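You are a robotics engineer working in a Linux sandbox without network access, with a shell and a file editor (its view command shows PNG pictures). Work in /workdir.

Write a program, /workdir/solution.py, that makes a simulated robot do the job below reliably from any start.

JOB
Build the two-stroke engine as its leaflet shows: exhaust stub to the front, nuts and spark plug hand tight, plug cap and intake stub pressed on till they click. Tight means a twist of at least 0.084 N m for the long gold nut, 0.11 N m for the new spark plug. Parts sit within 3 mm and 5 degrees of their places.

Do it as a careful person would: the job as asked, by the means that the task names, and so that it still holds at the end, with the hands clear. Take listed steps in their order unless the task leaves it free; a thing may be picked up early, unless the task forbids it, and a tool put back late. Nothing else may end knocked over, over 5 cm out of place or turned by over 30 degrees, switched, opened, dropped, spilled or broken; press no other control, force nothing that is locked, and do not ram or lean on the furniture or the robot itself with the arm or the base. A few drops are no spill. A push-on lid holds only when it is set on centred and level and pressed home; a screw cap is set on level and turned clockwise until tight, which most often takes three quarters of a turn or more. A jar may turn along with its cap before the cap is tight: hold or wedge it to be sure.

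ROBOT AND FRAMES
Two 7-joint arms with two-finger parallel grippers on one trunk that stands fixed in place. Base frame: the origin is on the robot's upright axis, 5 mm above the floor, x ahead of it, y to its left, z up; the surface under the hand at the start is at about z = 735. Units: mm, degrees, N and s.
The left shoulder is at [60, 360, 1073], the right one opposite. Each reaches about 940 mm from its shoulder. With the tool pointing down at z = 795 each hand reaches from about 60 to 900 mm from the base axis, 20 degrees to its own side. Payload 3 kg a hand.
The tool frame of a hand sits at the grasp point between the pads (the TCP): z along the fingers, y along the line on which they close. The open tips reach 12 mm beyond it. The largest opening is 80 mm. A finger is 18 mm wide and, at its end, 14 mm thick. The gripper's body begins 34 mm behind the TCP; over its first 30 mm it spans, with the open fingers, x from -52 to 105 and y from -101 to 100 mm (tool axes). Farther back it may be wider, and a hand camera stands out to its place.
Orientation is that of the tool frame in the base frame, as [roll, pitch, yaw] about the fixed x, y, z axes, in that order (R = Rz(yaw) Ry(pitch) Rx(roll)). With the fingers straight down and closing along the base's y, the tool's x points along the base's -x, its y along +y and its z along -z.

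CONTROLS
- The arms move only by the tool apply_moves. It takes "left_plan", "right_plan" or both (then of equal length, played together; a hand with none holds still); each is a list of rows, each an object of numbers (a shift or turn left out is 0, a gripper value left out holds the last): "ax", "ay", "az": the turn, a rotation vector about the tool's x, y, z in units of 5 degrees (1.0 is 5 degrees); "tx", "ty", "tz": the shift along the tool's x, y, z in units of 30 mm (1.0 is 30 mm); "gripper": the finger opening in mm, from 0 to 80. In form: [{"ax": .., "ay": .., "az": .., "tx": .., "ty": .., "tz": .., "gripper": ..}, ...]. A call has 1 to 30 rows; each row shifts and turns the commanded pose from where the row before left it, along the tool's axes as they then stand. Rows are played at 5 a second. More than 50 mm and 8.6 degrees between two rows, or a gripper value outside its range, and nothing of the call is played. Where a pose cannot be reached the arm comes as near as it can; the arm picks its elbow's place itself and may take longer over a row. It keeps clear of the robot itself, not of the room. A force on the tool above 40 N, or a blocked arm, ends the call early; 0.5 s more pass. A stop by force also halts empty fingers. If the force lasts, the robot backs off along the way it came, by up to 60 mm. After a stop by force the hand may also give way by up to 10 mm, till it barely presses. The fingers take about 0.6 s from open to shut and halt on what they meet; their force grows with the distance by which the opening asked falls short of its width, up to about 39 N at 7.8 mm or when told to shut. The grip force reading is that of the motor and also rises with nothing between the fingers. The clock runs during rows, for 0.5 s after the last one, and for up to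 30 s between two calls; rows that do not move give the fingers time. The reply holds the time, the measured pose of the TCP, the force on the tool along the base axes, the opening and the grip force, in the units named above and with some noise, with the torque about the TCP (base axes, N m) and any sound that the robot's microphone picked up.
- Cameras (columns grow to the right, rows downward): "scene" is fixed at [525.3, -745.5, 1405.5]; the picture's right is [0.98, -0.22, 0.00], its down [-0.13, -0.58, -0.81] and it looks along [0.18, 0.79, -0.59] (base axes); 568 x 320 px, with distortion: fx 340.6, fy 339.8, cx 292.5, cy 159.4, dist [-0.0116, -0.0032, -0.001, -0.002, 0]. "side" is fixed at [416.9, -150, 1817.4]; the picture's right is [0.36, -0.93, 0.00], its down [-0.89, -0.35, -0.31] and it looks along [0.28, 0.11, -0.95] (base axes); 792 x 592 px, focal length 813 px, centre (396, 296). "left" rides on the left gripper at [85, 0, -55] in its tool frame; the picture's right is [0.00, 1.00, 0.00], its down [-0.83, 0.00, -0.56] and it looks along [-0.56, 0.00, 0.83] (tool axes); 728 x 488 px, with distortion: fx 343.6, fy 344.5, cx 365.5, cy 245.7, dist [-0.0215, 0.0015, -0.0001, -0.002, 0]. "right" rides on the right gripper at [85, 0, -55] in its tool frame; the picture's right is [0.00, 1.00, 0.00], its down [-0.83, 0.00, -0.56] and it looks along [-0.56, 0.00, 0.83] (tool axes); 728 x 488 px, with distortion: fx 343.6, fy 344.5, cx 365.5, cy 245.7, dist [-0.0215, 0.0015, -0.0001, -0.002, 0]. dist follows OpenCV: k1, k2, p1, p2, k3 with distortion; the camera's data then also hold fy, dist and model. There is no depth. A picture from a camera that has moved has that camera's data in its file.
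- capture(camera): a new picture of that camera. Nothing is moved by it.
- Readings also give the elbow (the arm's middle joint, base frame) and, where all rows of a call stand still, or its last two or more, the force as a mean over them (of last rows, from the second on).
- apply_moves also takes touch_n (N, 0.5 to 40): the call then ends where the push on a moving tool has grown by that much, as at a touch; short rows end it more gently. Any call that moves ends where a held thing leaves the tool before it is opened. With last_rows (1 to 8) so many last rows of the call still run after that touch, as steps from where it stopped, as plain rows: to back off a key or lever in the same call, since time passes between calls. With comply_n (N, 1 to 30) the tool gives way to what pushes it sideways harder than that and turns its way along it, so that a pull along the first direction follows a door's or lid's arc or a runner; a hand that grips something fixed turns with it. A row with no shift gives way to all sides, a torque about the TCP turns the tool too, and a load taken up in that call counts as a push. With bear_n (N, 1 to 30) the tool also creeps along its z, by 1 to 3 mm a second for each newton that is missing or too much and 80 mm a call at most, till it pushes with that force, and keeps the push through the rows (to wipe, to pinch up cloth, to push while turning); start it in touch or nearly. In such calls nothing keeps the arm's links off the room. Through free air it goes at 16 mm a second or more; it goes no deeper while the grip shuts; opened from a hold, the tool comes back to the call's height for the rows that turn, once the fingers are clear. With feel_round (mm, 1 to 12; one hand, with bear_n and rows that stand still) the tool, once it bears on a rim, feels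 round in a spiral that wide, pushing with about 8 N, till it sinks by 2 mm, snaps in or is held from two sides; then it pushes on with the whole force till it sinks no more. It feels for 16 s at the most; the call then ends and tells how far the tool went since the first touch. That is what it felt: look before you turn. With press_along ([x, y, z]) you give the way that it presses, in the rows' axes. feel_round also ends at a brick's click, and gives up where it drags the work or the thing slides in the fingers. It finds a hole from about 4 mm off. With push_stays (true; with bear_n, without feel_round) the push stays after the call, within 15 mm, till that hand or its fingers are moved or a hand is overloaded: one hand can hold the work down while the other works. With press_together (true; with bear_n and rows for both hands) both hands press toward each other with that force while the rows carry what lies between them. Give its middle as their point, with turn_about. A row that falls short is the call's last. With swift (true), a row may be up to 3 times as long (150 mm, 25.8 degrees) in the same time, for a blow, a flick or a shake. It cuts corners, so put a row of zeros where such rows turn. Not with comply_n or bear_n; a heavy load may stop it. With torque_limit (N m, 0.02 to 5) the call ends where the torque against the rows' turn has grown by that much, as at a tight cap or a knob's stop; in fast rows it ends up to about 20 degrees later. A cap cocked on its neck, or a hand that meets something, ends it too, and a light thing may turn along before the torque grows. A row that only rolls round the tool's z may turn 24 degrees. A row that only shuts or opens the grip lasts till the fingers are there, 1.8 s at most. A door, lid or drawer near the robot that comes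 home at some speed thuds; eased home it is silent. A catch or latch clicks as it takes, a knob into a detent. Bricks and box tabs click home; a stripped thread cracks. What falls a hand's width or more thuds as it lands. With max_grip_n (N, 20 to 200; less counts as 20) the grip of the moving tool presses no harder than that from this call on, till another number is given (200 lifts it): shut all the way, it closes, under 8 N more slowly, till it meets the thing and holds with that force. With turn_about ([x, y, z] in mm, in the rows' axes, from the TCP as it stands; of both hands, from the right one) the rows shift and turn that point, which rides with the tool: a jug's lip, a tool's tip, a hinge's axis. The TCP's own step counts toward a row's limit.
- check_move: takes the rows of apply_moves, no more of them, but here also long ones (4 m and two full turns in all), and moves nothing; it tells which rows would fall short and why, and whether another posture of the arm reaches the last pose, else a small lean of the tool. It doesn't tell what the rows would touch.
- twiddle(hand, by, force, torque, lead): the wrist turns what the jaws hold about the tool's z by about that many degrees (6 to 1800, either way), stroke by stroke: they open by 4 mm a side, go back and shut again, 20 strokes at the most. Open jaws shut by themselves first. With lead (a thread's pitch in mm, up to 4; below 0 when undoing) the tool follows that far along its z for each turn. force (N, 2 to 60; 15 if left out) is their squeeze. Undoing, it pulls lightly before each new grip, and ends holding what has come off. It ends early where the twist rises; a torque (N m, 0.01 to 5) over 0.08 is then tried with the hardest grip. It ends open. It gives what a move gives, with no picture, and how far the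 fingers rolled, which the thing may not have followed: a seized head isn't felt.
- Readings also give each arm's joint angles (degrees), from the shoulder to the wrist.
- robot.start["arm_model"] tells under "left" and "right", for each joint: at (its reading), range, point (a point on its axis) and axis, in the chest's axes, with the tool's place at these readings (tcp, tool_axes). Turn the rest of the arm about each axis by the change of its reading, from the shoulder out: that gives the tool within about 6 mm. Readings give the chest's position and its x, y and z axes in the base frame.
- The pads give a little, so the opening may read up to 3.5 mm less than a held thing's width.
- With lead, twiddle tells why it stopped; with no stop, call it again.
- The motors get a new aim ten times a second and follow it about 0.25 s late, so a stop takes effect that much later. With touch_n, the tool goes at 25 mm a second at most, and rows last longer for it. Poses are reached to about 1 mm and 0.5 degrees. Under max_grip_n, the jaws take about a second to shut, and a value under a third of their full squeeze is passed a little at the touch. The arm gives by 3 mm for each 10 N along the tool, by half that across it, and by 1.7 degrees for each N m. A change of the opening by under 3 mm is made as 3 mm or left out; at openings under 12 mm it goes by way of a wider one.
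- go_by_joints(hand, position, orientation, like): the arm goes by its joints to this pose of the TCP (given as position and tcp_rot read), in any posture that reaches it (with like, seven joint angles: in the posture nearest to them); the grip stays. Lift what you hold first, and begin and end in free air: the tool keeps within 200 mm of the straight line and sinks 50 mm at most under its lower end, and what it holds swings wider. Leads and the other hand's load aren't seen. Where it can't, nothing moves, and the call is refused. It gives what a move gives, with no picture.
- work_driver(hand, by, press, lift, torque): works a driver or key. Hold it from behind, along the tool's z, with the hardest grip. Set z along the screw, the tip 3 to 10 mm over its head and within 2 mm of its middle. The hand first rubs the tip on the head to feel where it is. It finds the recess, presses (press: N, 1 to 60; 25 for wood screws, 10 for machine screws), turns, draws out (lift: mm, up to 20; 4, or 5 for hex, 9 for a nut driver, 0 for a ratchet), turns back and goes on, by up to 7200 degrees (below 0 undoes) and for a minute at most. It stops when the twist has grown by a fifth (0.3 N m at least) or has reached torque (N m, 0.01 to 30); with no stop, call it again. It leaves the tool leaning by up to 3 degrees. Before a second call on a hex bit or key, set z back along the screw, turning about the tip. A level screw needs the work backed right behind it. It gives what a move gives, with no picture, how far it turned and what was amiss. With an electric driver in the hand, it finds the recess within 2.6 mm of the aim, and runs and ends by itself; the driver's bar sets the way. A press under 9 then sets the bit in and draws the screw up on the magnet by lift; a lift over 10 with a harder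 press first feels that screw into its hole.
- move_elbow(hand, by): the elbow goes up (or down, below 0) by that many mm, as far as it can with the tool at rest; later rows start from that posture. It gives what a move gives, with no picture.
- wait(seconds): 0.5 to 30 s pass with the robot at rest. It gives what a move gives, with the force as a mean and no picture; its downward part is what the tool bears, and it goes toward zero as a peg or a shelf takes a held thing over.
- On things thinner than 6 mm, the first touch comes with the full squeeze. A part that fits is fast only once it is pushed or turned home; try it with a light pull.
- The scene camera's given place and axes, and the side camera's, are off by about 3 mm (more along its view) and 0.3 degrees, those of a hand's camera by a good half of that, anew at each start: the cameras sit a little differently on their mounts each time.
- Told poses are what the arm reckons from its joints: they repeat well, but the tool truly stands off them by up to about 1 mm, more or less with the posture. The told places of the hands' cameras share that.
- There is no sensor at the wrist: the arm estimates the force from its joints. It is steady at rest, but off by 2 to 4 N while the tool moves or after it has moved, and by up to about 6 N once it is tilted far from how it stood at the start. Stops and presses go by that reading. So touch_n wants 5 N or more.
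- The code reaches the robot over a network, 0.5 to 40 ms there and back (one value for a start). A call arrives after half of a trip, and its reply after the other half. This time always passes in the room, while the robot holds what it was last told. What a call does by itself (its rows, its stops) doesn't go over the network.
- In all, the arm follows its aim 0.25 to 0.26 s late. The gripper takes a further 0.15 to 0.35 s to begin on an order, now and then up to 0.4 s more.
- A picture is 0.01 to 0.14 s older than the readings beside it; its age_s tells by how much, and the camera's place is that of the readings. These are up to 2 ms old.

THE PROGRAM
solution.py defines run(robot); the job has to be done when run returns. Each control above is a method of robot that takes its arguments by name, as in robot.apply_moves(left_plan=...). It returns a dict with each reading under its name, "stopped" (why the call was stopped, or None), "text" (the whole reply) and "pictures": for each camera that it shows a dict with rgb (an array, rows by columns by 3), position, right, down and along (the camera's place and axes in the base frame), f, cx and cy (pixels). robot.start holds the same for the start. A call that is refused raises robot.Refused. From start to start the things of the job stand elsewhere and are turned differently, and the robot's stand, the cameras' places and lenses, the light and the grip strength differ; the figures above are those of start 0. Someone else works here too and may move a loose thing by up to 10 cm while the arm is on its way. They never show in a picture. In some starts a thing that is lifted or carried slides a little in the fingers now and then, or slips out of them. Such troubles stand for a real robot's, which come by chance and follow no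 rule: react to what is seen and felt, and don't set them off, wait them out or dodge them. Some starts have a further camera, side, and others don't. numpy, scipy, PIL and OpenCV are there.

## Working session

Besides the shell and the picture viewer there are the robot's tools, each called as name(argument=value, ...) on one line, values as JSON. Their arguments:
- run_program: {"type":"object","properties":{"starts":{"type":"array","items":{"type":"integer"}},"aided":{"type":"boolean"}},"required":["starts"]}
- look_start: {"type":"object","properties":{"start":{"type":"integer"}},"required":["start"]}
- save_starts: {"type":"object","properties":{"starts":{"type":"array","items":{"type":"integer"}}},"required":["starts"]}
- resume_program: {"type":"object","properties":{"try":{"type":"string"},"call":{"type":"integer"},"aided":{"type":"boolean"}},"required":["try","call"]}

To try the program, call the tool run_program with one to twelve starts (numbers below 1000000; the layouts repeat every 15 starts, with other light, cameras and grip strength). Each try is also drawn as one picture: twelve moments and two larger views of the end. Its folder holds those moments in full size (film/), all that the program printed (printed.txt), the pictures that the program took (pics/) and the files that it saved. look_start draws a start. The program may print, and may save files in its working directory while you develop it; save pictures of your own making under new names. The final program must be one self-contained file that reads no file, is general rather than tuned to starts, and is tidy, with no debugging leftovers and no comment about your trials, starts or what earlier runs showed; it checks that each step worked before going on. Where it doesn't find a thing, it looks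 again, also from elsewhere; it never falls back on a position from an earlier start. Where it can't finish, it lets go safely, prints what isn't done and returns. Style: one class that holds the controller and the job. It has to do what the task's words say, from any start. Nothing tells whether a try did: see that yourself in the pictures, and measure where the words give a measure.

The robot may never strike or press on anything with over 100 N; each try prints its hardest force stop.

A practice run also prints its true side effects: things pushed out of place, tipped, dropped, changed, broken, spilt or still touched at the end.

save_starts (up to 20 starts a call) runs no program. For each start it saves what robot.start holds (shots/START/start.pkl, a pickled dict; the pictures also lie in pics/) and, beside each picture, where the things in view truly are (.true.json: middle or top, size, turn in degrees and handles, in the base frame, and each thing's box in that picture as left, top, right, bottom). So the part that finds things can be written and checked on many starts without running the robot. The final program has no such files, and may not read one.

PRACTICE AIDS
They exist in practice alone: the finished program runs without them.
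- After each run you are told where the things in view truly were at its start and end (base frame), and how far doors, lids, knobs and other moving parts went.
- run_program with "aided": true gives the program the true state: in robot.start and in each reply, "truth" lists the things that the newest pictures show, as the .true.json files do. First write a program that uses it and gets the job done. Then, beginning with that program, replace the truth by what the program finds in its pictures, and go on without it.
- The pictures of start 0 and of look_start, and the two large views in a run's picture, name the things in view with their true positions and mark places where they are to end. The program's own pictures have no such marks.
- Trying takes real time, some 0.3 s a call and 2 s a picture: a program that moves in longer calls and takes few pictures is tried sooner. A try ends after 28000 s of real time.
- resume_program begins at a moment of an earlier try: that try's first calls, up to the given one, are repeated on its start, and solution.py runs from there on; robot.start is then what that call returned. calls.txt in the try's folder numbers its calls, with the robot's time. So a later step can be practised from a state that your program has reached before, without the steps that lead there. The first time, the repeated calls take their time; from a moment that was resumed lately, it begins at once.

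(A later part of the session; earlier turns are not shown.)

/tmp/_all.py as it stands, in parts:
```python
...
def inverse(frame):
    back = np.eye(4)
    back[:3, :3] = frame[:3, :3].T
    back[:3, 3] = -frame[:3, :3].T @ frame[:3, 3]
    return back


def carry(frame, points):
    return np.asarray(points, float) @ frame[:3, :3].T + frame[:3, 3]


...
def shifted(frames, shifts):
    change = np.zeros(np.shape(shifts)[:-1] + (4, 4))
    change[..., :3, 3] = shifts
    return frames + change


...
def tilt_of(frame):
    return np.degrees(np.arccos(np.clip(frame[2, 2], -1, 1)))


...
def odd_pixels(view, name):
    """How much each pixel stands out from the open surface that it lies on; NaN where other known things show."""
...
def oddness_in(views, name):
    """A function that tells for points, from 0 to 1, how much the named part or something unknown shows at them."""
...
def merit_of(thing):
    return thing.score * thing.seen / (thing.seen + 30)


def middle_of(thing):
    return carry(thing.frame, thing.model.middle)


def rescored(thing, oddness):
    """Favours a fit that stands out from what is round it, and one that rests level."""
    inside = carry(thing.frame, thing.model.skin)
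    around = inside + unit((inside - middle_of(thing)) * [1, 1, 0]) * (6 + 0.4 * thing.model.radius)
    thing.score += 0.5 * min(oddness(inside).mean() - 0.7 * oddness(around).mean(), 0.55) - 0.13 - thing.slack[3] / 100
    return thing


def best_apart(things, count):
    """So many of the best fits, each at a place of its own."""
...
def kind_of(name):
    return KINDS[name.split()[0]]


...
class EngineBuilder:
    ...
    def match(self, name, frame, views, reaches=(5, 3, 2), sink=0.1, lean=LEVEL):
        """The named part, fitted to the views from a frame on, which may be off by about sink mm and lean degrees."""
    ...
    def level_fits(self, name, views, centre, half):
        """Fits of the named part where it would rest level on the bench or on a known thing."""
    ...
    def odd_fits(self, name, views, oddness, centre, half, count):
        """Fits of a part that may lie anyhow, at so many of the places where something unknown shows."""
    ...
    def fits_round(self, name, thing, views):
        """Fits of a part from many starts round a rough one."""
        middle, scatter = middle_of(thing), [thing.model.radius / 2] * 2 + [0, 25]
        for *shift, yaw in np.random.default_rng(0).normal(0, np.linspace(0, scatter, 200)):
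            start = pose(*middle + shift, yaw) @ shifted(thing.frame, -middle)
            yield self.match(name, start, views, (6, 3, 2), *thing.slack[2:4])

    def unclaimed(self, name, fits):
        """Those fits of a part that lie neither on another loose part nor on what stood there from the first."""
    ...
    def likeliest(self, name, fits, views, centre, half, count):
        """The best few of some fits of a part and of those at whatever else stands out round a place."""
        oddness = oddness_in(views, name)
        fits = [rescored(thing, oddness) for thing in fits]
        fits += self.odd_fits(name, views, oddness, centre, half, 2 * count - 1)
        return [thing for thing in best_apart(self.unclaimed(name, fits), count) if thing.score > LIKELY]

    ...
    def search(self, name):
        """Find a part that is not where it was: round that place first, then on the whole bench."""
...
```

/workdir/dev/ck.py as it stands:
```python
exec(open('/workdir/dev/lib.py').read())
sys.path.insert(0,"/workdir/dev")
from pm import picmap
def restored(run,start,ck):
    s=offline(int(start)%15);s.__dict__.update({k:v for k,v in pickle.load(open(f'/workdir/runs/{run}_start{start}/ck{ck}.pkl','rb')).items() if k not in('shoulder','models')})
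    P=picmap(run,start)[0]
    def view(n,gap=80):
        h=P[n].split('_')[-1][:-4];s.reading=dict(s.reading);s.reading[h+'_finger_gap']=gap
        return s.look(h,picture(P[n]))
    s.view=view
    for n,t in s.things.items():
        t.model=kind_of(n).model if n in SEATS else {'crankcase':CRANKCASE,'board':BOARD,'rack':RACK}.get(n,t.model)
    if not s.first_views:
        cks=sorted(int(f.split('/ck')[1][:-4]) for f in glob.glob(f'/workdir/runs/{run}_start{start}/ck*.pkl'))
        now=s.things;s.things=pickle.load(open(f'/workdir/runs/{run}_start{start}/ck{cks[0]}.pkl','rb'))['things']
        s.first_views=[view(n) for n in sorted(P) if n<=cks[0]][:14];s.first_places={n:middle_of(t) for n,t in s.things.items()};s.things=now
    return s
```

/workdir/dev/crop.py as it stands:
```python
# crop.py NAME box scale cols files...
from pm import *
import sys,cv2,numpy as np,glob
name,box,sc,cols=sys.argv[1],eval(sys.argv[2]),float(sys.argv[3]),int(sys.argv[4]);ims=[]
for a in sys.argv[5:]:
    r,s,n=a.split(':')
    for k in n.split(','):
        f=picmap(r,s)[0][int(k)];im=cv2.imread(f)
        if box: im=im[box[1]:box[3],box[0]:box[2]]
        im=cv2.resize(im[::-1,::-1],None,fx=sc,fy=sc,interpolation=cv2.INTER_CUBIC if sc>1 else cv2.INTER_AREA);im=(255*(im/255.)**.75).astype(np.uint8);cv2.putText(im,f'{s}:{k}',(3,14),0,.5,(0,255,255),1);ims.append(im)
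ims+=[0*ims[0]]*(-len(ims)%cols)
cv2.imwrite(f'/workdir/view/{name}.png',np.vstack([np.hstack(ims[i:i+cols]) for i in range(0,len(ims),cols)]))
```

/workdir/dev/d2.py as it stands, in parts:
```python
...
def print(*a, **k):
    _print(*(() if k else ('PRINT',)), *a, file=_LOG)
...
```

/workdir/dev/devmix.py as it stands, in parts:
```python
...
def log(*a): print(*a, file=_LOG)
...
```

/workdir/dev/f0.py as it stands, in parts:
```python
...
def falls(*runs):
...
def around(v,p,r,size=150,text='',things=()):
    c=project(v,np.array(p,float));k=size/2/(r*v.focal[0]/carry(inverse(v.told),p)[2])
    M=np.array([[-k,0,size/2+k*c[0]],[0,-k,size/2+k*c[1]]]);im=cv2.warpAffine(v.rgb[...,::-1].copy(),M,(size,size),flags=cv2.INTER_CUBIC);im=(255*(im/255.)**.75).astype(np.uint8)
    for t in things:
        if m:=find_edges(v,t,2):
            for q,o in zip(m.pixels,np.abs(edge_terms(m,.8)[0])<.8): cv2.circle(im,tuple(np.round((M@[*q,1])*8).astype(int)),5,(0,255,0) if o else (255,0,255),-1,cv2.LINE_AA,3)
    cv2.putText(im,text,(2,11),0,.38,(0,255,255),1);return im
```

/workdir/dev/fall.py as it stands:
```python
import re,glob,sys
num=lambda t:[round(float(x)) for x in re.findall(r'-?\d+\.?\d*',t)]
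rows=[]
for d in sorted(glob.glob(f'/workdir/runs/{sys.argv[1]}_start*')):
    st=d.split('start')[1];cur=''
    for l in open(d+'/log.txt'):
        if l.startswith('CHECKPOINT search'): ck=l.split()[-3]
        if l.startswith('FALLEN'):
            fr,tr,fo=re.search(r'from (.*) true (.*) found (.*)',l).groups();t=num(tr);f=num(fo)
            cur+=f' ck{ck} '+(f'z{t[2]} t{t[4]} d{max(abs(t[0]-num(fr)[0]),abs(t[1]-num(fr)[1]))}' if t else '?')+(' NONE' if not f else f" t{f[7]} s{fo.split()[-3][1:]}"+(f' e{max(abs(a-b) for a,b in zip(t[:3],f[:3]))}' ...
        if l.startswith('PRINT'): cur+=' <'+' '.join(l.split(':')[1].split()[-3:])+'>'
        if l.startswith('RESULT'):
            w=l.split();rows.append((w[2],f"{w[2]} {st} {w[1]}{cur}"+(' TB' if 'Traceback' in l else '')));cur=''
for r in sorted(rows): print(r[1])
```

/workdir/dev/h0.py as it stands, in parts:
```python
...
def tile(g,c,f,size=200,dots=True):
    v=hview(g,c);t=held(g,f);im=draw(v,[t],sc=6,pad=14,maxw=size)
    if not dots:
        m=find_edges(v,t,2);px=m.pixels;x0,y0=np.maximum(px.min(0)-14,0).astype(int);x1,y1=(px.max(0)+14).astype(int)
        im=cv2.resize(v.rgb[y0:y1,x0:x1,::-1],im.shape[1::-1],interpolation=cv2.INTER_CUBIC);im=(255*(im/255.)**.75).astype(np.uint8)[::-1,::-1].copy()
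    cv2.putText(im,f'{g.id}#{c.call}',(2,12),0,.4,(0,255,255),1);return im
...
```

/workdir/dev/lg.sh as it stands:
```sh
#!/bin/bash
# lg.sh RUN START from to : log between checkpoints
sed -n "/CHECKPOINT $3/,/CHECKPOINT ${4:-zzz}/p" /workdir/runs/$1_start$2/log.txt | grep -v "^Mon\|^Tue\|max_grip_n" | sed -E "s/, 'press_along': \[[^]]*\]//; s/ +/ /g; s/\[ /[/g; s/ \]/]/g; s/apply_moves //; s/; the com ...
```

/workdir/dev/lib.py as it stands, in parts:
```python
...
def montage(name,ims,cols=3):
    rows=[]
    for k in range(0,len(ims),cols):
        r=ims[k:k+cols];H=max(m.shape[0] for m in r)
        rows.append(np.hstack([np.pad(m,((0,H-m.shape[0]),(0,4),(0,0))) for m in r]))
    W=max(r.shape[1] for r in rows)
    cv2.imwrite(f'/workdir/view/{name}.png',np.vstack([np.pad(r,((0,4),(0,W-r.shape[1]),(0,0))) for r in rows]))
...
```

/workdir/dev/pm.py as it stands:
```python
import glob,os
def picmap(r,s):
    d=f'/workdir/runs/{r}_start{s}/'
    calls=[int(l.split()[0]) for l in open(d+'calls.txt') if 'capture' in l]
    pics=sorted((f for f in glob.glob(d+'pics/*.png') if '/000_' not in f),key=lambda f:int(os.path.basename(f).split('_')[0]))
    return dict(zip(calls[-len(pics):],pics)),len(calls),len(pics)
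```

```bash
cd /workdir; for s in 130 14; do d=runs/033_start$s; tail -4 $d/log.txt | cut -c1-200; tail -2 $d/calls.txt; tail -3 $d/printed.txt; ls -la --time-style=full-iso $d | grep -v "ck[0-9]" | awk '{print $7,$9}' | tr '\n' ' '; echo; grep "^Mon" $d/log.txt | tail -2; ls -t --time-style=full-iso -l $d/pics | sed -n 2p; done; python3 dev/fall.py 033 | cut -c1-200 | grep -v "ok <dropped.> ck[0-9]* z[0-9]* t[0-9]* d[0-9]* t[0-9]* s\.[0-9]* e[0-3];$"; python3 dev/fall.py 033 | grep -c dropped
```

```text
PRINT The green base gasket: dropped.
CHECKPOINT search green call 267 clock 624.6
 spot #276 green [623.06 252.34 739.57] yaw -111.72 tilt 0.01 score 0.91 n 943
FALLEN green from [643.13 190.11 961.35] true [([623.0, 253.0, 740.0], -112.0, 0)] found [623.06 252.34 740.57] [623.06 252.34 739.57] yaw -111.72 tilt 0.01 score 0.91 n 943
275 636.3 s apply_moves
276 636.3 s capture
  12:14:04.936856177 . 11:45:44.272774875 .. 00:00:00.000000000 calls.txt 12:14:03.272856098 film 00:00:00.000000000 film.png 12:11:28.728848709 log.txt 12:11:26.655848820 pics 11:45:21.597080424 printed.txt 11:45:21.267070173 solution.py 
Mon Jan  4 12:02:52 2027
Mon Jan  4 12:10:52 2027
-rw-r--r-- 1 agent agent    273 1970-01-01 00:00:00.000000000 +0000 000_left.json
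FAR
  #531 joints right [ 11.  29.  29.  99.  -3.  45. -47.] [-0.  0.  0. -0.  0.  0.  0.]
  #532 joints right [ 24.  27.  15.  99.   7.  46. -53.] [-1.  0.  1. -0. -0.  0.  0.]
  #533 joints right [ 36.  26.   0.  98.  16.  47. -59.] [ 1.  0. -1. -0.  1.  0. -0.]
549 1034.7 s apply_moves
550 1034.7 s capture
  12:27:10.300893722 . 11:45:44.272774875 .. 00:00:00.000000000 calls.txt 12:27:03.756893410 film 00:00:00.000000000 film.png 12:18:59.440870256 log.txt 12:19:25.003109212 pics 11:45:31.861717680 printed.txt 11:45:31.571153467 solution.py 
Mon Jan  4 12:09:06 2027
Mon Jan  4 12:11:39 2027
-rw-r--r-- 1 agent agent    270 1970-01-01 00:00:00.000000000 +0000 000_left.json
barrel 0 fail <dropped.> ck586 z766 t0 d46 NONE;
barrel 1 ok
barrel 13 ok
barrel 14 ok
barrel 3 ok
barrel 4 ok
barrel 5 ok <dropped.> ck305 z778 t0 d5 t0 s.88 e1; <at its place.> ck319 z778 t0 d91 t0 s.87 e1;
barrel 6 fail <dropped.> ck388 z790 t90 d74 NONE;
barrel 7 fail <dropped.> ck320 z764 t180 d101 t0 s.76 e12;
barrel 8 ok
barrel 9 ok
cap 13 ok <dropped.> ck822 ? t0 s.95;
cap 4 ok <dropped.> ck1067 ? t90 s.06;
cap 5 ok <dropped.> ck890 ? t90 s.02;
cap 9 ok <dropped.> ck741 ? t89 s.95;
copper 1 fail <dropped.> ck463 z731 t0 d2 t0 s.89 e1; <of the fingers.> ck487 z731 t0 d26 t0 s.87 e1; <of the fingers.> ck516 z760 t132 d41 t0 s.89 e28;
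copper 4 ok <dropped.> ck426 z735 t0 d35 t0 s.92 e1; <of the fingers.> ck448 z735 t0 d1 t0 s.92 e1; <of the fingers.> ck483 z735 t0 d140 t0 s.93 e1; <of the fingers.> ck505 z735 t0 d1 t0 s.93 e1; <of 
copper 5 ok <dropped.> ck371 z748 t0 d39 t0 s.87 e1; <of the fingers.> ck395 z748 t0 d1 t0 s.90 e1;
dowel 0 ok <dropped.> ck101 z740 t90 d49 t90 s.78 e2; <at its place.> ck159 z740 t90 d74 t90 s.77 e1;
dowel 1 fail <dropped.> ck193 z735 t90 d2 t90 s.81 e1; <of the fingers.> ck229 z735 t90 d39 t90 s.77 e1; <on its seat.> ck305 z743 t90 d77 NONE;
dowel 130 fail <at its place.> ck108 z747 t0 d69 t0 s.77 e0; <dropped.> ck143 z744 t90 d81 NONE;
dowel 130 fail <dropped.> ck212 z744 t90 d105 NONE;
dowel 14 fail <dropped.> ck163 z747 t90 d195 t90 s.78 e2; <of the fingers.> ck202 z747 t90 d6 NONE;
dowel 3 fail <dropped.> ck100 z763 t0 d79 t0 s.82 e1; <get at it.> <get at it.> <get at it.>
dowel 4 ok <dropped.> ck72 z742 t0 d33 t0 s.82 e1; <of the fingers.> ck100 z742 t0 d32 t0 s.81 e1;
dowel 4 ok <of the fingers.> ck179 z740 t90 d15 t90 s.63 e5; <close on it.> ck208 z740 t90 d7 t90 s.69 e0; <dropped.> ck239 z740 t90 d25 t90 s.71 e2;
dowel 5 ok <get at it.> <dropped.> ck172 z752 t90 d27 t90 s.87 e1;
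dowel 7 ok <dropped.> ck75 z741 t0 d38 t0 s.83 e0; <get at it.> <get at it.> <get at it.>
dowel 8 ok <at its place.> ck65 z755 t0 d62 t0 s.80 e1; <dropped.> ck91 z753 t90 d195 t40 s.56 e3; <had been seen.> <had been seen.>
green 0 ok <dropped.> ck358 z736 t0 d58 t0 s.93 e1; <close on it.> ck383 z736 t0 d12 t0 s.92 e2; <on its seat.> ck441 z736 t0 d183 t0 s.89 e1; <close on it.> ck464 z736 t0 d16 t0 s.92 e1; <close on it
green 6 ok <dropped.> ck230 z745 t0 d1 t0 s.92 e1; <of the fingers.> ck277 z745 t0 d175 t0 s.90 e1; <close on it.> ck300 z745 t0 d3 t0 s.93 e1; <close on it.> ck325 z745 t0 d2 t0 s.93 e1;
head 1 ok <dropped.> ck550 z743 t0 d1 t0 s.93 e4;
head 13 ok
head 14 fail <dropped.> ck433 z912 t0 d30 NONE;
head 3 fail <dropped.> ck474 z974 t0 d21 NONE;
head 5 ok
head 8 ok
head 9 ok
nut 1 fail <dropped.> ck706 z753 t0 d128 t90 s.02 e155;
nut 1 fail <dropped.> ck744 z753 t0 d130 t0 s.75 e148;
nut 13 fail <dropped.> ck666 z765 t0 d71 t0 s.71 e1; <had been seen.> <had been seen.> <had been seen.> <had been seen.> <had been seen.> <had been seen.> <had been seen.> <had been seen.>
nut 4 ok <dropped.> ck808 z744 t0 d38 t0 s.76 e0; <of the fingers.> ck836 z744 t0 d28 t0 s.78 e1;
nut 5 fail <dropped.> ck703 z764 t0 d63 t0 s.75 e1; <had been seen.> <had been seen.> <had been seen.> <had been seen.> <had been seen.> <had been seen.> <had been seen.> <had been seen.>
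nut 8 ok <dropped.> ck586 z757 t0 d36 t0 s.79 e1; <had been seen.> <had been seen.> <had been seen.>
plug 1 fail <dropped.> ck775 z770 t0 d227 t89 s.80 e225;
plug 8 fail <dropped.> ck709 z758 t90 d51 t90 s.90 e1; <to its seat.> <to its seat.> <to its seat.> <to its seat.> <to its seat.> <to its seat.> <to its seat.> <to its seat.>
reed 0 fail <get at it.>
reed 1 fail <dropped.> ck813 z747 t0 d119 t154 s.78 e144;
reed 13 fail <dropped.> ck888 z824 t1 d2 t180 s.76 e59;
reed 3 fail <close on it.> ck505 z764 t0 d3 t57 s.03 e12;
reed 4 ok <dropped.> ck1169 z751 t180 d302 t180 s.81 e1; <at its place.> ck1279 z745 t56 d10 t56 s.05 e0; <of the fingers.> ck1310 z745 t56 d96 t56 s.91 e0; <at its place.> ck1375 z745 t56 d5 t57 s.99
reed 6 ok <dropped.> ck429 z755 t56 d109 t56 s.98 e1; <at its place.> ck484 z755 t56 d17 t56 s.06 e1;
reed 7 ok <dropped.> ck365 z750 t180 d292 t180 s.75 e1; <close on it.> ck528 z744 t56 d8 t56 s.07 e1;
reed 8 ok <dropped.> ck1801 z765 t178 d244 t180 s.85 e2; <at its place.> ck1921 z758 t56 d11 t57 s.07 e1;
reed 9 ok <at its place.> ck792 z760 t56 d69 t55 s.86 e1; <at its place.> ck824 z760 t56 d11 t56 s.92 e2; <dropped.> ck870 z760 t56 d174 t56 s.84 e1;
stub 4 ok <dropped.> ck1469 ? t166 s.62; <had been seen.> <close on it.> ck1535 ? t97 s.89;
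stub 5 ok <dropped.> ck1060 ? t97 s.89;
stub 6 ok <dropped.> ck573 ? t0 s.91;
stub 7 ok <dropped.> ck619 ? t0 s.02;
stub 8 ok <dropped.> ck2018 ? t0 s.91;
stub 9 ok <dropped.> ck964 ? t180 s.86;
washer 1 fail <dropped.> ck608 z755 t0 d94 t0 s.93 e66;
washer 1 fail <dropped.> ck637 z755 t0 d165 t0 s.91 e132;
washer 1 fail <dropped.> ck675 z755 t0 d365 t0 s.92 e181;
washer 9 fail <dropped.> ck524 z751 t0 d105 t50 s.56 e171;
105
```

```bash
cd /workdir && cat dev/seg.sh; W=170 dev/lg.sh 033 4 copper head | grep -v "joints\|CHECKPOINT\|FALLEN\|LOSE\|spot" | head -36; echo;  W=170 dev/lg.sh 033 6 green barrel | grep -v "joints\|CHECKPOINT\|FALLEN\|LOSE\|spot" | tail -32
```

```text
#!/bin/bash
# seg.sh RUN START name : log from DROP name to RESULT
awk "/^DROP $3/{p=1} p{print} p&&/^RESULT/{exit}" /workdir/runs/$1_start$2/log.txt | grep -v " joints " | sed 's/; the commanded pose.*//; s/apply_moves//; s/(the readings are from after the stop)//; s/stopped in row [0-9]* ([a-z]* hand)://; s/the force on the tool passed its limit/FORCE/; s/  */ /g' | cut -c1-${W:-170}
PLAN copper left c1 det0 tilt 12 grip 12 w64 yaw 178 turn 43 span 670 open 76 0s
 at [847.08 356.7 750.27] yaw -92.09 tilt 0.02 score 0.88 n 939 
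 hold #423 [-1.04 -0.34 -10.01] r[-9.56 9.29 -89.43] 0.89/282 LOOSE 63.0
DROP copper [-117.47 -127.23 94.99] r[-126.1 116.11 13.46]
PRINT The copper head gasket: dropped.
PLAN copper left c2 det0 tilt 0 grip 0 w64 yaw 174 turn 57 span 458 open 76 0s
 #442 left {touch_n: 5} p[563.0, 191.8, 747.0] F[-0.3, -0.9, -0.1] gap 75.9/0.5 row 5: TOUCH
 at [563.04 192.02 734.52] yaw -96.13 tilt 0.03 score 0.93 n 939 
 #447 left {} p[562.6, 191.9, 761.5] F[0.0, -0.6, -0.2] gap 58.2/0.0 row 2: the held thing left the tool
PRINT The copper head gasket: it slipped out of the fingers.
PLAN copper left c2 det0 tilt 0 grip 0 w64 yaw 173 turn 57 span 458 open 76 0s
 #467 left {touch_n: 5} p[562.9, 191.5, 747.1] F[0.4, -0.5, 0.2] gap 75.9/0.1 row 4: TOUCH
 at [562.92 191.65 734.5] yaw -96.55 tilt 0.01 score 0.93 n 939 
 #472 left {} p[562.9, 191.7, 748.5] F[-3.2, -1.2, 5.1] gap 48.9/0.0 row 2: the force on the tool passed its limit at 42 N (the readings are from after the stop)
 hold #473 [0.76 0.65 -14.18] r[-0.33 0. -89.86] 0.94/239 LOOSE 48.9
PRINT The copper head gasket: it slipped out of the fingers.
 ring #477 False [4.93 4.91 4.92] [4.62 3.94 3.21] 
 ring #483 False [5. 4.97 4.98] [4.62 3.94 3.21] 
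 ring #483 False [5.41 5.38 5.4] [4.62 3.94 3.21] 
PLAN copper left c2 det0 tilt 0 grip 0 w64 yaw 174 turn 57 span 459 open 76 0s
 #499 left {touch_n: 5} p[564.3, 191.0, 747.1] F[0.4, -2.0, 0.0] gap 75.6/0.0 row 5: TOUCH
 at [563.81 191.54 734.5] yaw -6.35 tilt 0.01 score 0.91 n 939 
 #504 left {} p[563.5, 191.7, 761.5] F[0.2, -0.8, -0.3] gap 51.9/0.1 row 2: the held thing left the tool
PRINT The copper head gasket: it slipped out of the fingers.
PLAN copper left c2 det0 tilt 0 grip 0 w64 yaw 174 turn 58 span 459 open 76 0s
 #522 left {touch_n: 5} p[564.1, 190.5, 747.0] F[0.1, -1.6, -0.1] gap 75.9/0.1 row 5: TOUCH
 at [563.69 190.91 734.51] yaw -5.86 tilt 0.01 score 0.93 n 939 
 #527 left {} p[563.9, 190.4, 763.2] F[-0.8, -1.4, -1.3] gap 53.4/0.1 row 3: the held thing left the tool
PRINT The copper head gasket: it slipped out of the fingers.
PLAN copper left c2 det0 tilt 0 grip 0 w64 yaw 159 turn 42 span 459 open 76 0s
 at [563.42 192.01 734.51] yaw -21.14 tilt 0.02 score 0.93 n 939 
 hold #552 [-0.47 -0.34 -12.48] r[-0.03 -0.04 -0.02] 0.88/282 firm 63.0
 hold #556 [-0.53 -0.34 -12.56] r[-0.03 0.01 -0.07] 0.87/282 firm 63.0
 hold #559 [-0.55 -0.31 -12.6] r[-0.04 0.01 -0.06] 0.87/282 firm 63.0
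 line_up ([-0.28 0.04 155.24] r[0. 0. -0.3], drop 5.7)
 lower True 38.0 [-0.62 -0.14 6.17] r[-0.04 0.11 0.01]

 hold #227 [-0.26 -0.14 -9.22] r[-0.09 0.45 -89.75] 0.86/290 LOOSE 62.9
 #229 left {} p[452.4, 158.6, 892.5] F[0.8, 0.1, -1.2] gap 70.1/0.1 heard: thud
DROP green [-40. -170. 103.93] r[-126.63 127.63 0.06]
PRINT The green base gasket: dropped.
PLAN green right c1 det0 tilt 0 grip 0 w64 yaw -81 turn 1 span 573 open 76 0s
 #258 right {touch_n: 5} p[452.1, 159.4, 756.8] F[1.2, 0.6, 1.8] gap 75.6/0.0 row 5: TOUCH
 at [452.11 159.34 744.6] yaw 99.21 tilt 0.03 score 0.91 n 957 
 #263 right {} p[451.9, 159.7, 771.2] F[-0.7, -0.6, -0.4] gap 58.0/0.1 row 2: the held thing left the tool
 hold #265 [-0.63 -0.68 -12.5] r[0. 0.26 -0.11] 0.07/185 firm 26.0
PRINT The green base gasket: it slipped out of the fingers.
 ring #269 False [5.34 5.37 5.35] [3.83 4.48 4.02] 
 ring #277 False [5.18 5.21 5.19] [3.83 4.48 4.02] 
 ring #277 False [4.92 4.92 4.87] [3.83 4.48 4.02] 
PLAN green right c2 det0 tilt 0 grip 0 w64 yaw -156 turn -74 span 568 open 76 0s
 at [453.24 152.09 744.6] yaw -66.43 tilt 0.03 score 0.94 n 957 
PRINT The green base gasket: the fingers did not close on it.
PLAN green right c3 det0 tilt 0 grip 0 w64 yaw -51 turn 31 span 567 open 76 0s
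 #319 right {touch_n: 5} p[449.3, 153.6, 757.0] F[0.5, -0.7, 2.9] gap 75.6/0.1 row 4: TOUCH
 at [449.17 153.44 744.59] yaw 129.35 tilt 0.02 score 0.93 n 957 
PRINT The green base gasket: the fingers did not close on it.
PLAN green right c2 det0 tilt 0 grip 0 w64 yaw 129 turn -148 span 568 open 76 0s
 #347 right {touch_n: 5} p[451.0, 153.8, 757.1] F[1.1, 0.2, 1.7] gap 76.0/0.0 row 5: TOUCH
 at [451.49 154.03 744.59] yaw -50.60 tilt 0.01 score 0.93 n 957 
 hold #353 [-0.29 0.61 -12.47] r[-0.03 0.06 -0.01] 0.27/281 firm 61.1
 hold #357 [-0.27 0.63 -12.45] r[-0.06 0.02 0.18] 0.29/281 firm 61.1
 hold #362 [-0.24 0.7 -12.42] r[-0.11 0. 0.37] 0.34/282 firm 61.1
 line_up ([-0.49 0.02 90.44] r[0. -0. 179.98], drop 69.8)
 #363 right {touch_n: 6} p[627.9, 148.1, 953.1] F[0.4, -0.4, 0.4] gap 60.8/20.5 row 6: TOUCH
 #364 right {bear_n: 9, feel_round: 3} p[630.4, 148.9, 945.1] F[0.8, 0.1, 1.8] gap 60.8/20.1 the right tool went since the first touch: [2.5, 0.5, -7.4] | row 5: it sank 
 lower True 101.0 [0.35 -2.51 70.16] r[-0.11 0.11 -3.76]
 ring #369 True [4.62 4.63 4.6] [3.77 4.46 4.] 
RESULT ok green [([629.0, 149.0, 877.0], 53.0, 35)]
```

```bash
cd /workdir && python3 - <<'E'
import re,glob
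for d in sorted(glob.glob('/workdir/runs/03[0-3]_start*')+glob.glob('/workdir/runs/029_start*')):
    cur=None;out=[];st=0
    for l in open(d+'/log.txt'):
        if l.startswith('PLAN'):
            cur=l.split()[1];touch='-';st=0
            if cur in('green','copper') and 'None' not in l: pl=cur[0]+re.search(r'tilt (\d+)',l)[1]+re.search(r' (w\d+)',l)[1];st=1
        if st and 'touch_n\': 5' in l and 'TOUCH' in l: touch='T'
        if st==1 and l.startswith(' at '): z=float(re.search(r'\[(.*?)\]',l)[1].split()[2]);st=2
        if st==2 and 'max_grip_n' in l:
            m=re.search(r'p\[.*?, .*?, (.*?)\] F\[.*?, .*?, (.*?)\] gap (\S+)',l);dz=float(m[1])-z;st=3 if dz>11 else 0
            if st: out.append(f'{pl} {touch} dz{dz:.1f} F{m[2]} {m[3]}')
        if st==3 and l.startswith((' hold','PRINT')): out[-1]+=' '+(l.split()[-3][:4] if 'hold' in l else 'FAIL');st=0
    if out: print(d[-11:],' | '.join(out))
E
cd dev; python3 crop.py a "(165,230,565,430)" 1.5 2 033:4:443,473,552 033:6:353
```

```text
/030_start1 g0w64 T dz12.8 F1.5 62.8/20.1 0.87
030_start11 c0w64 - dz12.5 F4.8 63.0/18.2 0.81
030_start13 c0w64 T dz12.7 F-0.4 63.0/17.4 0.32
/030_start3 g0w64 T dz12.5 F-0.2 61.0/17.1 0.49
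/030_start6 g10w64 - dz12.5 F0.1 0.3/0.1 FAIL | g41w64 - dz15.5 F1.9 0.0/4.3 FAIL | g45w64 - dz15.1 F1.9 60.8/20.3 0.08
/030_start7 g0w64 T dz14.4 F3.9 42.8/0.2 FAIL | g0w64 - dz12.6 F2.2 63.0/15.8 0.90
/030_start9 g8w64 - dz13.0 F4.2 15.7/18.9 FAIL | g12w64 - dz16.9 F12.4 10.9/18.7 FAIL
031_start16 c0w64 T dz12.3 F0.7 63.0/18.3 0.89
/031_start6 g0w64 - dz11.9 F4.8 62.9/19.5 0.90
/033_start0 g16w64 - dz15.0 F-1.9 0.3/0.1 FAIL | g12w64 - dz14.0 F2.0 61.2/0.1 0.14 | g27w64 - dz16.0 F0.2 31.5/0.1 FAIL | g12w13 T dz15.2 F0.2 0.0/23.9 FAIL | g0w13 - dz11.6 F2.8 11.5/18.2 0.88
/033_start1 g0w64 - dz12.2 F1.8 63.0/20.2 0.87 | c0w13 - dz11.9 F5.1 11.2/17.8 FAIL | c0w13 - dz12.1 F3.5 11.2/17.7 0.84
033_start13 g0w13 - dz12.1 F2.7 11.2/18.0 0.85
033_start14 g0w13 - dz11.8 F1.0 11.3/19.3 0.76 | c0w64 - dz11.6 F1.7 63.1/18.0 0.89
/033_start3 g0w64 T dz12.2 F-0.3 63.0/21.7 0.88 | c0w64 - dz12.2 F2.1 63.0/17.3 0.87
/033_start4 g0w64 - dz12.4 F3.2 63.0/17.4 0.89 | c0w64 T dz12.5 F-0.6 63.0/18.1 FAIL | c0w64 T dz12.6 F0.3 63.0/17.5 0.94 | c0w64 T dz12.6 F-0.1 63.0/18.1 FAIL | c0w64 T dz12.4 F0.0 63.0/17.4 FAIL | c0w64 - dz12.5 F3.2 63.0/18.2 0.88
/033_start5 g0w64 - dz12.4 F5.8 63.0/19.1 0.89 | c0w64 T dz12.6 F0.7 63.0/18.8 FAIL | c0w64 - dz12.3 F2.1 63.0/18.5 0.88
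/033_start6 g0w64 T dz12.3 F1.5 62.9/20.3 0.07 | g0w64 - dz13.7 F1.9 51.1/0.2 FAIL | g0w64 T dz13.7 F2.0 47.7/0.1 FAIL | g0w64 T dz12.6 F1.1 61.1/20.3 0.27
/033_start7 g0w64 - dz12.3 F3.1 63.0/17.6 0.87
/033_start9 c12w64 T dz11.8 F-1.1 63.0/18.9 0.77Traceback (most recent call last):
  File "/workdir/dev/crop.py", line 8, in <module>
    f=picmap(r,s)[0][int(k)];im=cv2.imread(f)
      ~~~~~~~~~~~~~~^^^^^^^^
KeyError: 443
```

```bash
cd /workdir && cat > dev/f6.py <<'E'
# f6.py RUN regex : close views of the falls
exec(open('/workdir/dev/f0.py').read())
ims=[]
for f in falls(sys.argv[1]):
    if not re.search(sys.argv[2],f.id) or not f.true: continue
    s=restored(f.run,f.st,f.ck);r=kind_of(f.name).model.radius
    print(f.id,f.true,carry(inverse(s.things['crankcase'].frame),f.true[0]).round(),f.far,f.close)
    ims+=[around(s.view(c),f.true[0],25+r*1.5,200,f.id) for c in (f.far+f.close)[::2]]
    ims+=[ims[-1]*0]*(-len(ims)%3)
montage('a',ims,6)
E
sed -i 's/^def restored(run,start,ck):/def restored(run,start,ck,first=False):/; s/    if not s.first_views:/    if first:/' dev/ck.py; python3 dev/f6.py 033 "33:(0:586|6:388|7:320|14:433|3:474|1:305|130:143|130:212|14:202|3:100|13:666|5:703|13:888|9:524)"
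```

```text
barrel 33:0:586 ([516.0, -53.0, 766.0], -62.0, 0) [  70. -168.   30.] [589, 592, 595] [598, 601]
dowel 33:1:305 ([658.0, -56.0, 743.0], -163.0, 90) [ 51. -27.  13.] [309, 312, 315] [345, 349]
nut 33:13:666 ([613.0, -38.0, 765.0], -113.0, 0) [ 72. -36.  16.] [669, 672, 675] []
reed 33:13:888 ([841.0, -346.0, 824.0], 108.0, 1) [335. 243.  75.] [891, 894, 899] [902, 905]
dowel 33:130:143 ([635.0, -55.0, 744.0], 58.0, 90) [ 72. -86.   5.] [149, 152, 155] [182, 185]
dowel 33:130:212 ([772.0, 190.0, 744.0], 36.0, 90) [-138.   99.    5.] [218, 221, 224] [248, 251]
dowel 33:14:202 ([491.0, 26.0, 747.0], 73.0, 90) [ 118. -149.    4.] [205, 208, 211] [242, 245]
head 33:14:433 ([586.0, 193.0, 912.0], -75.0, 0) [-28. -25. 169.] [436, 439, 442] [445, 448]
dowel 33:3:100 ([609.0, -72.0, 763.0], 64.0, 0) [ 53. -48.  16.] [104, 107, 110] []
head 33:3:474 ([566.0, -14.0, 974.0], 122.0, 0) [  2. -99. 227.] [477, 480, 483] [486, 489]
nut 33:5:703 ([625.0, 112.0, 764.0], -60.0, 0) [ 73. -38.  17.] [706, 709, 712] []
barrel 33:6:388 ([832.0, 178.0, 790.0], 105.0, 90) [  4. 207.  45.] [391, 394, 397] [408, 411]
barrel 33:7:320 ([407.0, 79.0, 764.0], 36.0, 180) [  80. -235.   30.] [326, 329, 332] [335, 338]
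washer 33:9:524 ([536.0, -52.0, 751.0], -74.0, 0) [  45. -135.    1.] [529, 532, 535] [545, 548]
```

View /workdir/view/a.png

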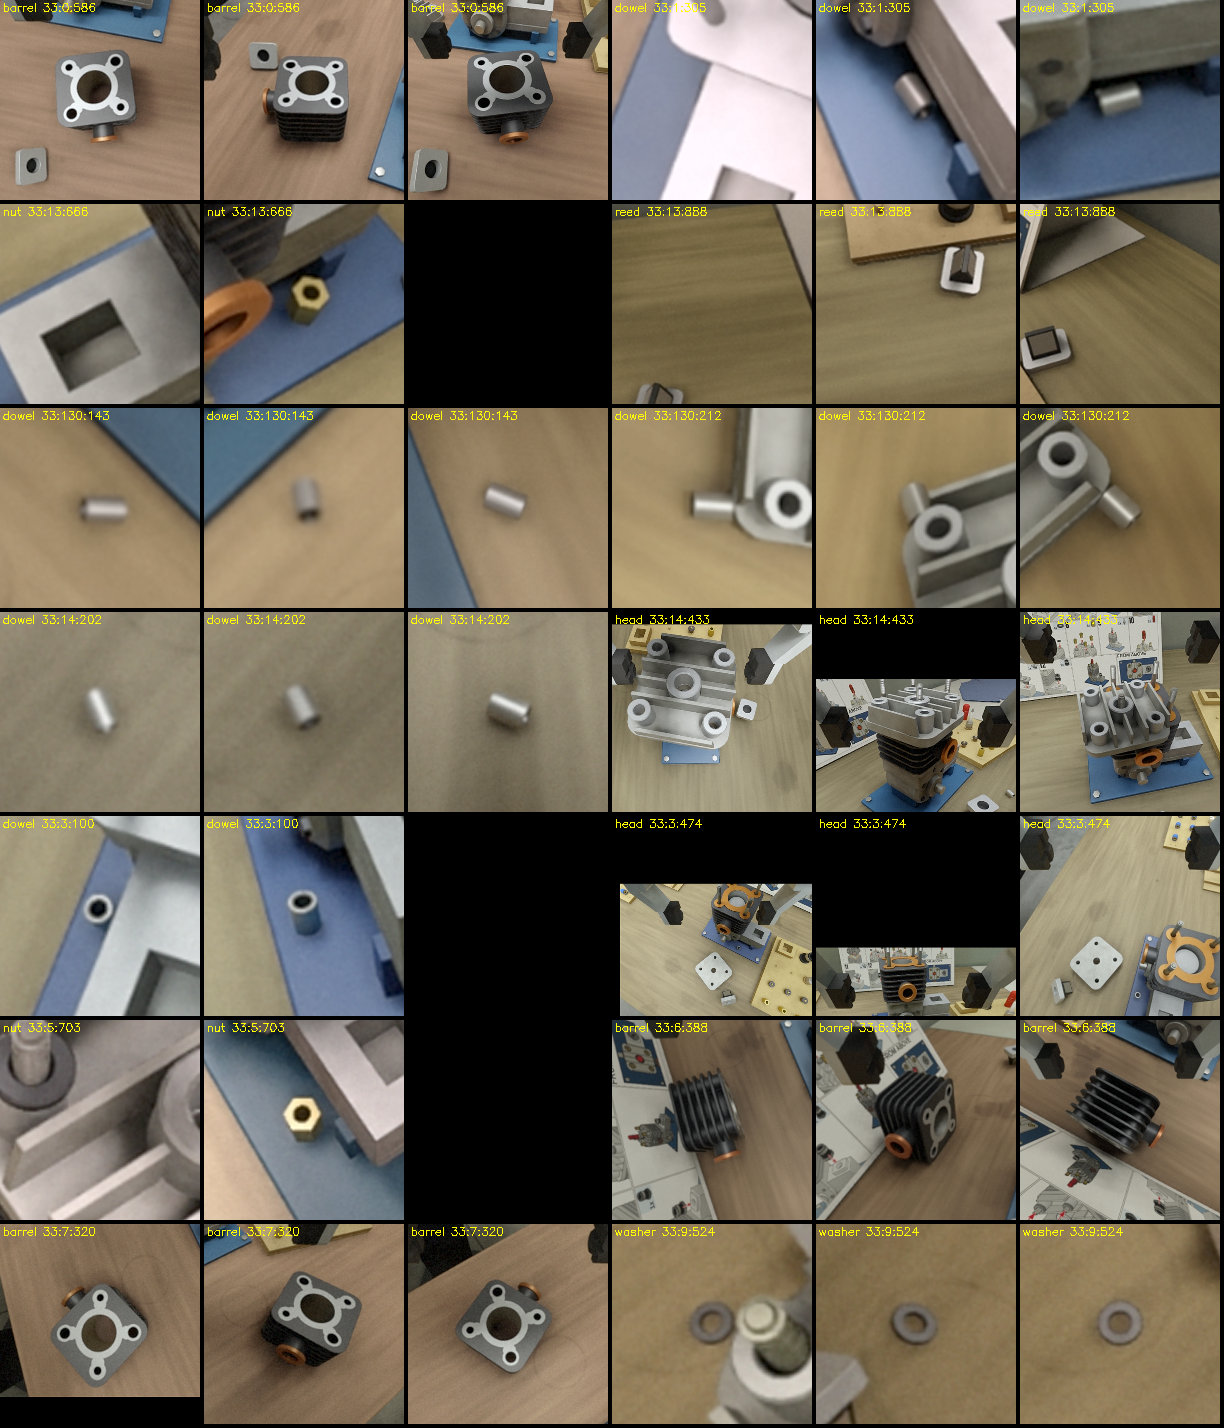

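```bash
cd /workdir && cat > dev/f7.py <<'E'
# replay far search
exec(open('/workdir/dev/f0.py').read())
from multiprocessing import Pool
def job(f):
    s=restored(f.run,f.st,f.ck,True);n=f.name;T=np.array(f.true[0]);V=[s.view(c) for c in f.far];c=s.missing[n][:2];out=f.id
    d=lambda L:' '.join(f'[{t.score:.2f}/{t.seen} e{norm(middle_of(t)-T):.0f} t{tilt_of(t.frame):.0f}]' for t in L)
    L=list(s.level_fits(n,V,c,(190,190)));out+='\n  level '+d(best_apart(L,4))
    U=list(s.unclaimed(n,L));out+='\n  unclaimed '+d(best_apart(U,4))
    odd=oddness_in(V,n);O=list(s.odd_fits(n,V,odd,c,(190,190),7));out+='\n  odd '+d(O)+f' oddness {odd(T+np.random.default_rng(0).normal(0,2,(50,3))).mean():.2f}'
    K=s.likeliest(n,U,V,c,(190,190),4);out+='\n  likeliest '+d(K)
    return out
with Pool(2) as p: print('\n'.join(p.map(job,[f for f in falls(sys.argv[1]) if re.search(sys.argv[2],f.id) and f.true],1)))
E
export OMP_NUM_THREADS=1; time python3 dev/f7.py 033 "33:(0:586|1:305|130:143|130:212|14:202|9:524)"
```

```text
barrel 33:0:586
  level 
  unclaimed 
  odd [0.35/1345 e29 t37] oddness 0.69
  likeliest 
dowel 33:1:305
  level [0.49/105 e140 t0] [0.38/212 e121 t0] [0.35/311 e70 t90] [0.33/306 e73 t90]
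  unclaimed [0.49/105 e140 t0] [0.38/212 e121 t0] [0.35/311 e70 t90] [0.33/306 e73 t90]
  odd [0.20/105 e66 t0] [0.52/182 e2 t24] [0.36/238 e152 t90] [0.19/316 e217 t0] [0.24/156 e48 t15] [0.21/234 e149 t91] [0.29/289 e186 t90] oddness 0.82
  likeliest [0.52/182 e2 t24] [0.36/238 e152 t90] [0.39/105 e140 t0]
dowel 33:130:143
  level [0.42/316 e3 t90] [0.40/209 e249 t90] [0.38/316 e108 t90] [0.35/295 e271 t90]
  unclaimed [0.42/316 e3 t90] [0.40/209 e249 t90] [0.38/316 e108 t90] [0.32/308 e111 t90]
  odd [0.57/288 e5 t38] [0.24/106 e283 t90] [0.44/260 e124 t0] [0.45/255 e128 t90] [0.29/106 e294 t90] [0.40/318 e94 t42] [0.40/195 e218 t90] oddness 0.89
  likeliest [0.57/288 e5 t38] [0.45/255 e128 t90] [0.44/260 e124 t0] [0.40/318 e94 t42]
dowel 33:130:212
  level [0.59/56 e250 t90] [0.40/207 e223 t90] [0.36/212 e246 t0] [0.35/305 e182 t90]
  unclaimed [0.59/56 e250 t90] [0.40/207 e223 t90] [0.36/212 e246 t0] [0.33/310 e182 t90]
  odd [0.44/248 e3 t0] [0.33/211 e129 t0] [0.29/317 e159 t10] [0.30/198 e186 t0] [0.32/165 e202 t0] [0.31/71 e219 t11] [0.36/123 e57 t0] oddness 0.80
  likeliest [0.44/248 e3 t0] [0.48/56 e250 t90] [0.36/123 e57 t0]
dowel 33:14:202
  level [0.40/211 e166 t90] [0.39/204 e161 t90] [0.40/121 e224 t90] [0.33/315 e100 t90]
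  unclaimed [0.40/211 e166 t90] [0.39/204 e161 t90] [0.40/121 e224 t90] [0.33/315 e100 t90]
  odd [0.41/318 e4 t0] [0.47/183 e134 t24] [0.28/205 e263 t90] [0.38/290 e72 t0] [0.22/316 e135 t0] [0.34/313 e140 t90] [0.47/82 e111 t81] oddness 0.82
  likeliest [0.47/183 e134 t24] [0.41/318 e4 t0] [0.47/82 e111 t81] [0.38/290 e72 t0]
washer 33:9:524
  level [0.38/225 e158 t0] [0.37/227 e55 t0] [0.35/228 e77 t0] [0.30/345 e38 t0]
  unclaimed [0.38/225 e158 t0] [0.37/227 e55 t0] [0.35/228 e77 t0] [0.30/345 e38 t0]
  odd [0.55/297 e43 t90] [0.71/283 e66 t90] [0.50/305 e67 t90] [0.57/348 e76 t87] [0.74/192 e6 t45] [0.83/134 e171 t90] [0.72/90 e112 t64] oddness 0.63
  likeliest [0.83/134 e171 t90] [0.71/283 e66 t90] [0.74/192 e6 t45] [0.72/90 e112 t64]
real	1m13.704s
user	2m7.075s
sys	0m1.018s
```

```bash
cd /workdir && cat > dev/f8.py <<'E'
# replay close stage
exec(open('/workdir/dev/f0.py').read())
from multiprocessing import Pool
def aimed(V):
    A=sum(np.eye(3)-np.outer(v.told[:3,2],v.told[:3,2]) for v in V);b=sum((np.eye(3)-np.outer(v.told[:3,2],v.told[:3,2]))@v.told[:3,3] for v in V);return np.linalg.solve(A,b)
def job(f):
    s=restored(f.run,f.st,f.ck,True);n=f.name;T=np.array(f.true[0]);V=[s.view(c) for c in f.far];c=s.missing[n][:2];out=f.id
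    d=lambda L:' '.join(f'[{t.score:.2f}/{t.seen} e{norm(middle_of(t)-T):.0f} t{tilt_of(t.frame):.0f}]' for t in L)
    K=s.likeliest(n,list(s.unclaimed(n,s.level_fits(n,V,c,(190,190)))),V,c,(190,190),4)
    t=min(K,key=lambda t:norm(middle_of(t)-T))
    P=[k for k in sorted(picmap(f.run,f.st)[0]) if k>f.far[-1]][:8];pairs=[P[i:i+2] for i in range(0,8,2)]+[f.close]
    pairs=[[s.view(k) for k in p] for p in pairs if len(p)==2];C=[p for p in pairs if norm((aimed(p)-T)[:2])<40][0]
    odd=oddness_in(C,n);A=[rescored(x,odd) for x in s.fits_round(n,t,C)];O=list(s.odd_fits(n,C,odd,middle_of(t)[:2],[t.model.radius+15]*2,1))
    R=max((rescored(s.match(n,shifted(fr,T-carry(fr,t.model.middle)+[*np.random.normal(0,.7,2),0]),C,(2,2)),odd) for fr in np.tile(kind_of(n).rests[f.true[2]>45],(4,1,1))),key=merit_of)
    out+=f'\n  round {d(best_apart(A,2))} odd {d(O)} truth {d([R])} in {odd(carry(R.frame,R.model.skin)).mean():.2f} first {merit_of(s.match(n,R.frame,s.first_views,(2,))):.2f} dist {[round(norm(v.told[:3,3]-T)) for v in C]}'
    ims=[around(v,T,16,200,f.id,[x]) for x in (max(A+O,key=merit_of),R) for v in C]
    for v in C:
        v.rgb=np.dstack([np.uint8(np.nan_to_num(odd_pixels(v,n),nan=.3)*255)]*3);ims.append(around(v,T,16,200,''))
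    return out,ims
with Pool(2) as p: R=p.map(job,[f for f in falls(sys.argv[1]) if re.search(sys.argv[2],f.id) and f.true],1)
print('\n'.join(r[0] for r in R));montage('a',sum([r[1] for r in R],[]),6)
E
export OMP_NUM_THREADS=1; time python3 dev/f8.py 033 "33:(1:305|130:143|130:212|14:202|9:524)"
```

```text
dowel 33:1:305
  round [0.54/112 e3 t16] [0.43/134 e3 t5] odd [0.43/160 e5 t17] truth [0.69/161 e1 t90] in 0.62 first 0.19 dist [284, 189]
dowel 33:130:143
  round [0.51/210 e5 t39] [0.33/179 e5 t42] odd [0.51/212 e5 t16] truth [0.58/203 e2 t90] in 0.61 first 0.01 dist [194, 193]
dowel 33:130:212
  round [0.46/192 e3 t0] [0.39/86 e6 t0] odd [0.49/193 e5 t15] truth [0.62/153 e1 t90] in 0.61 first 0.07 dist [192, 192]
dowel 33:14:202
  round [0.40/206 e4 t0] [0.37/181 e5 t0] odd [0.50/209 e5 t24] truth [0.52/201 e1 t90] in 0.51 first 0.04 dist [192, 194]
washer 33:9:524
  round [0.90/137 e2 t15] [0.69/108 e7 t67] odd [0.74/163 e8 t90] truth [1.10/110 e1 t0] in 0.67 first 0.15 dist [191, 285]
real	0m54.206s
user	1m31.502s
sys	0m0.751s
```

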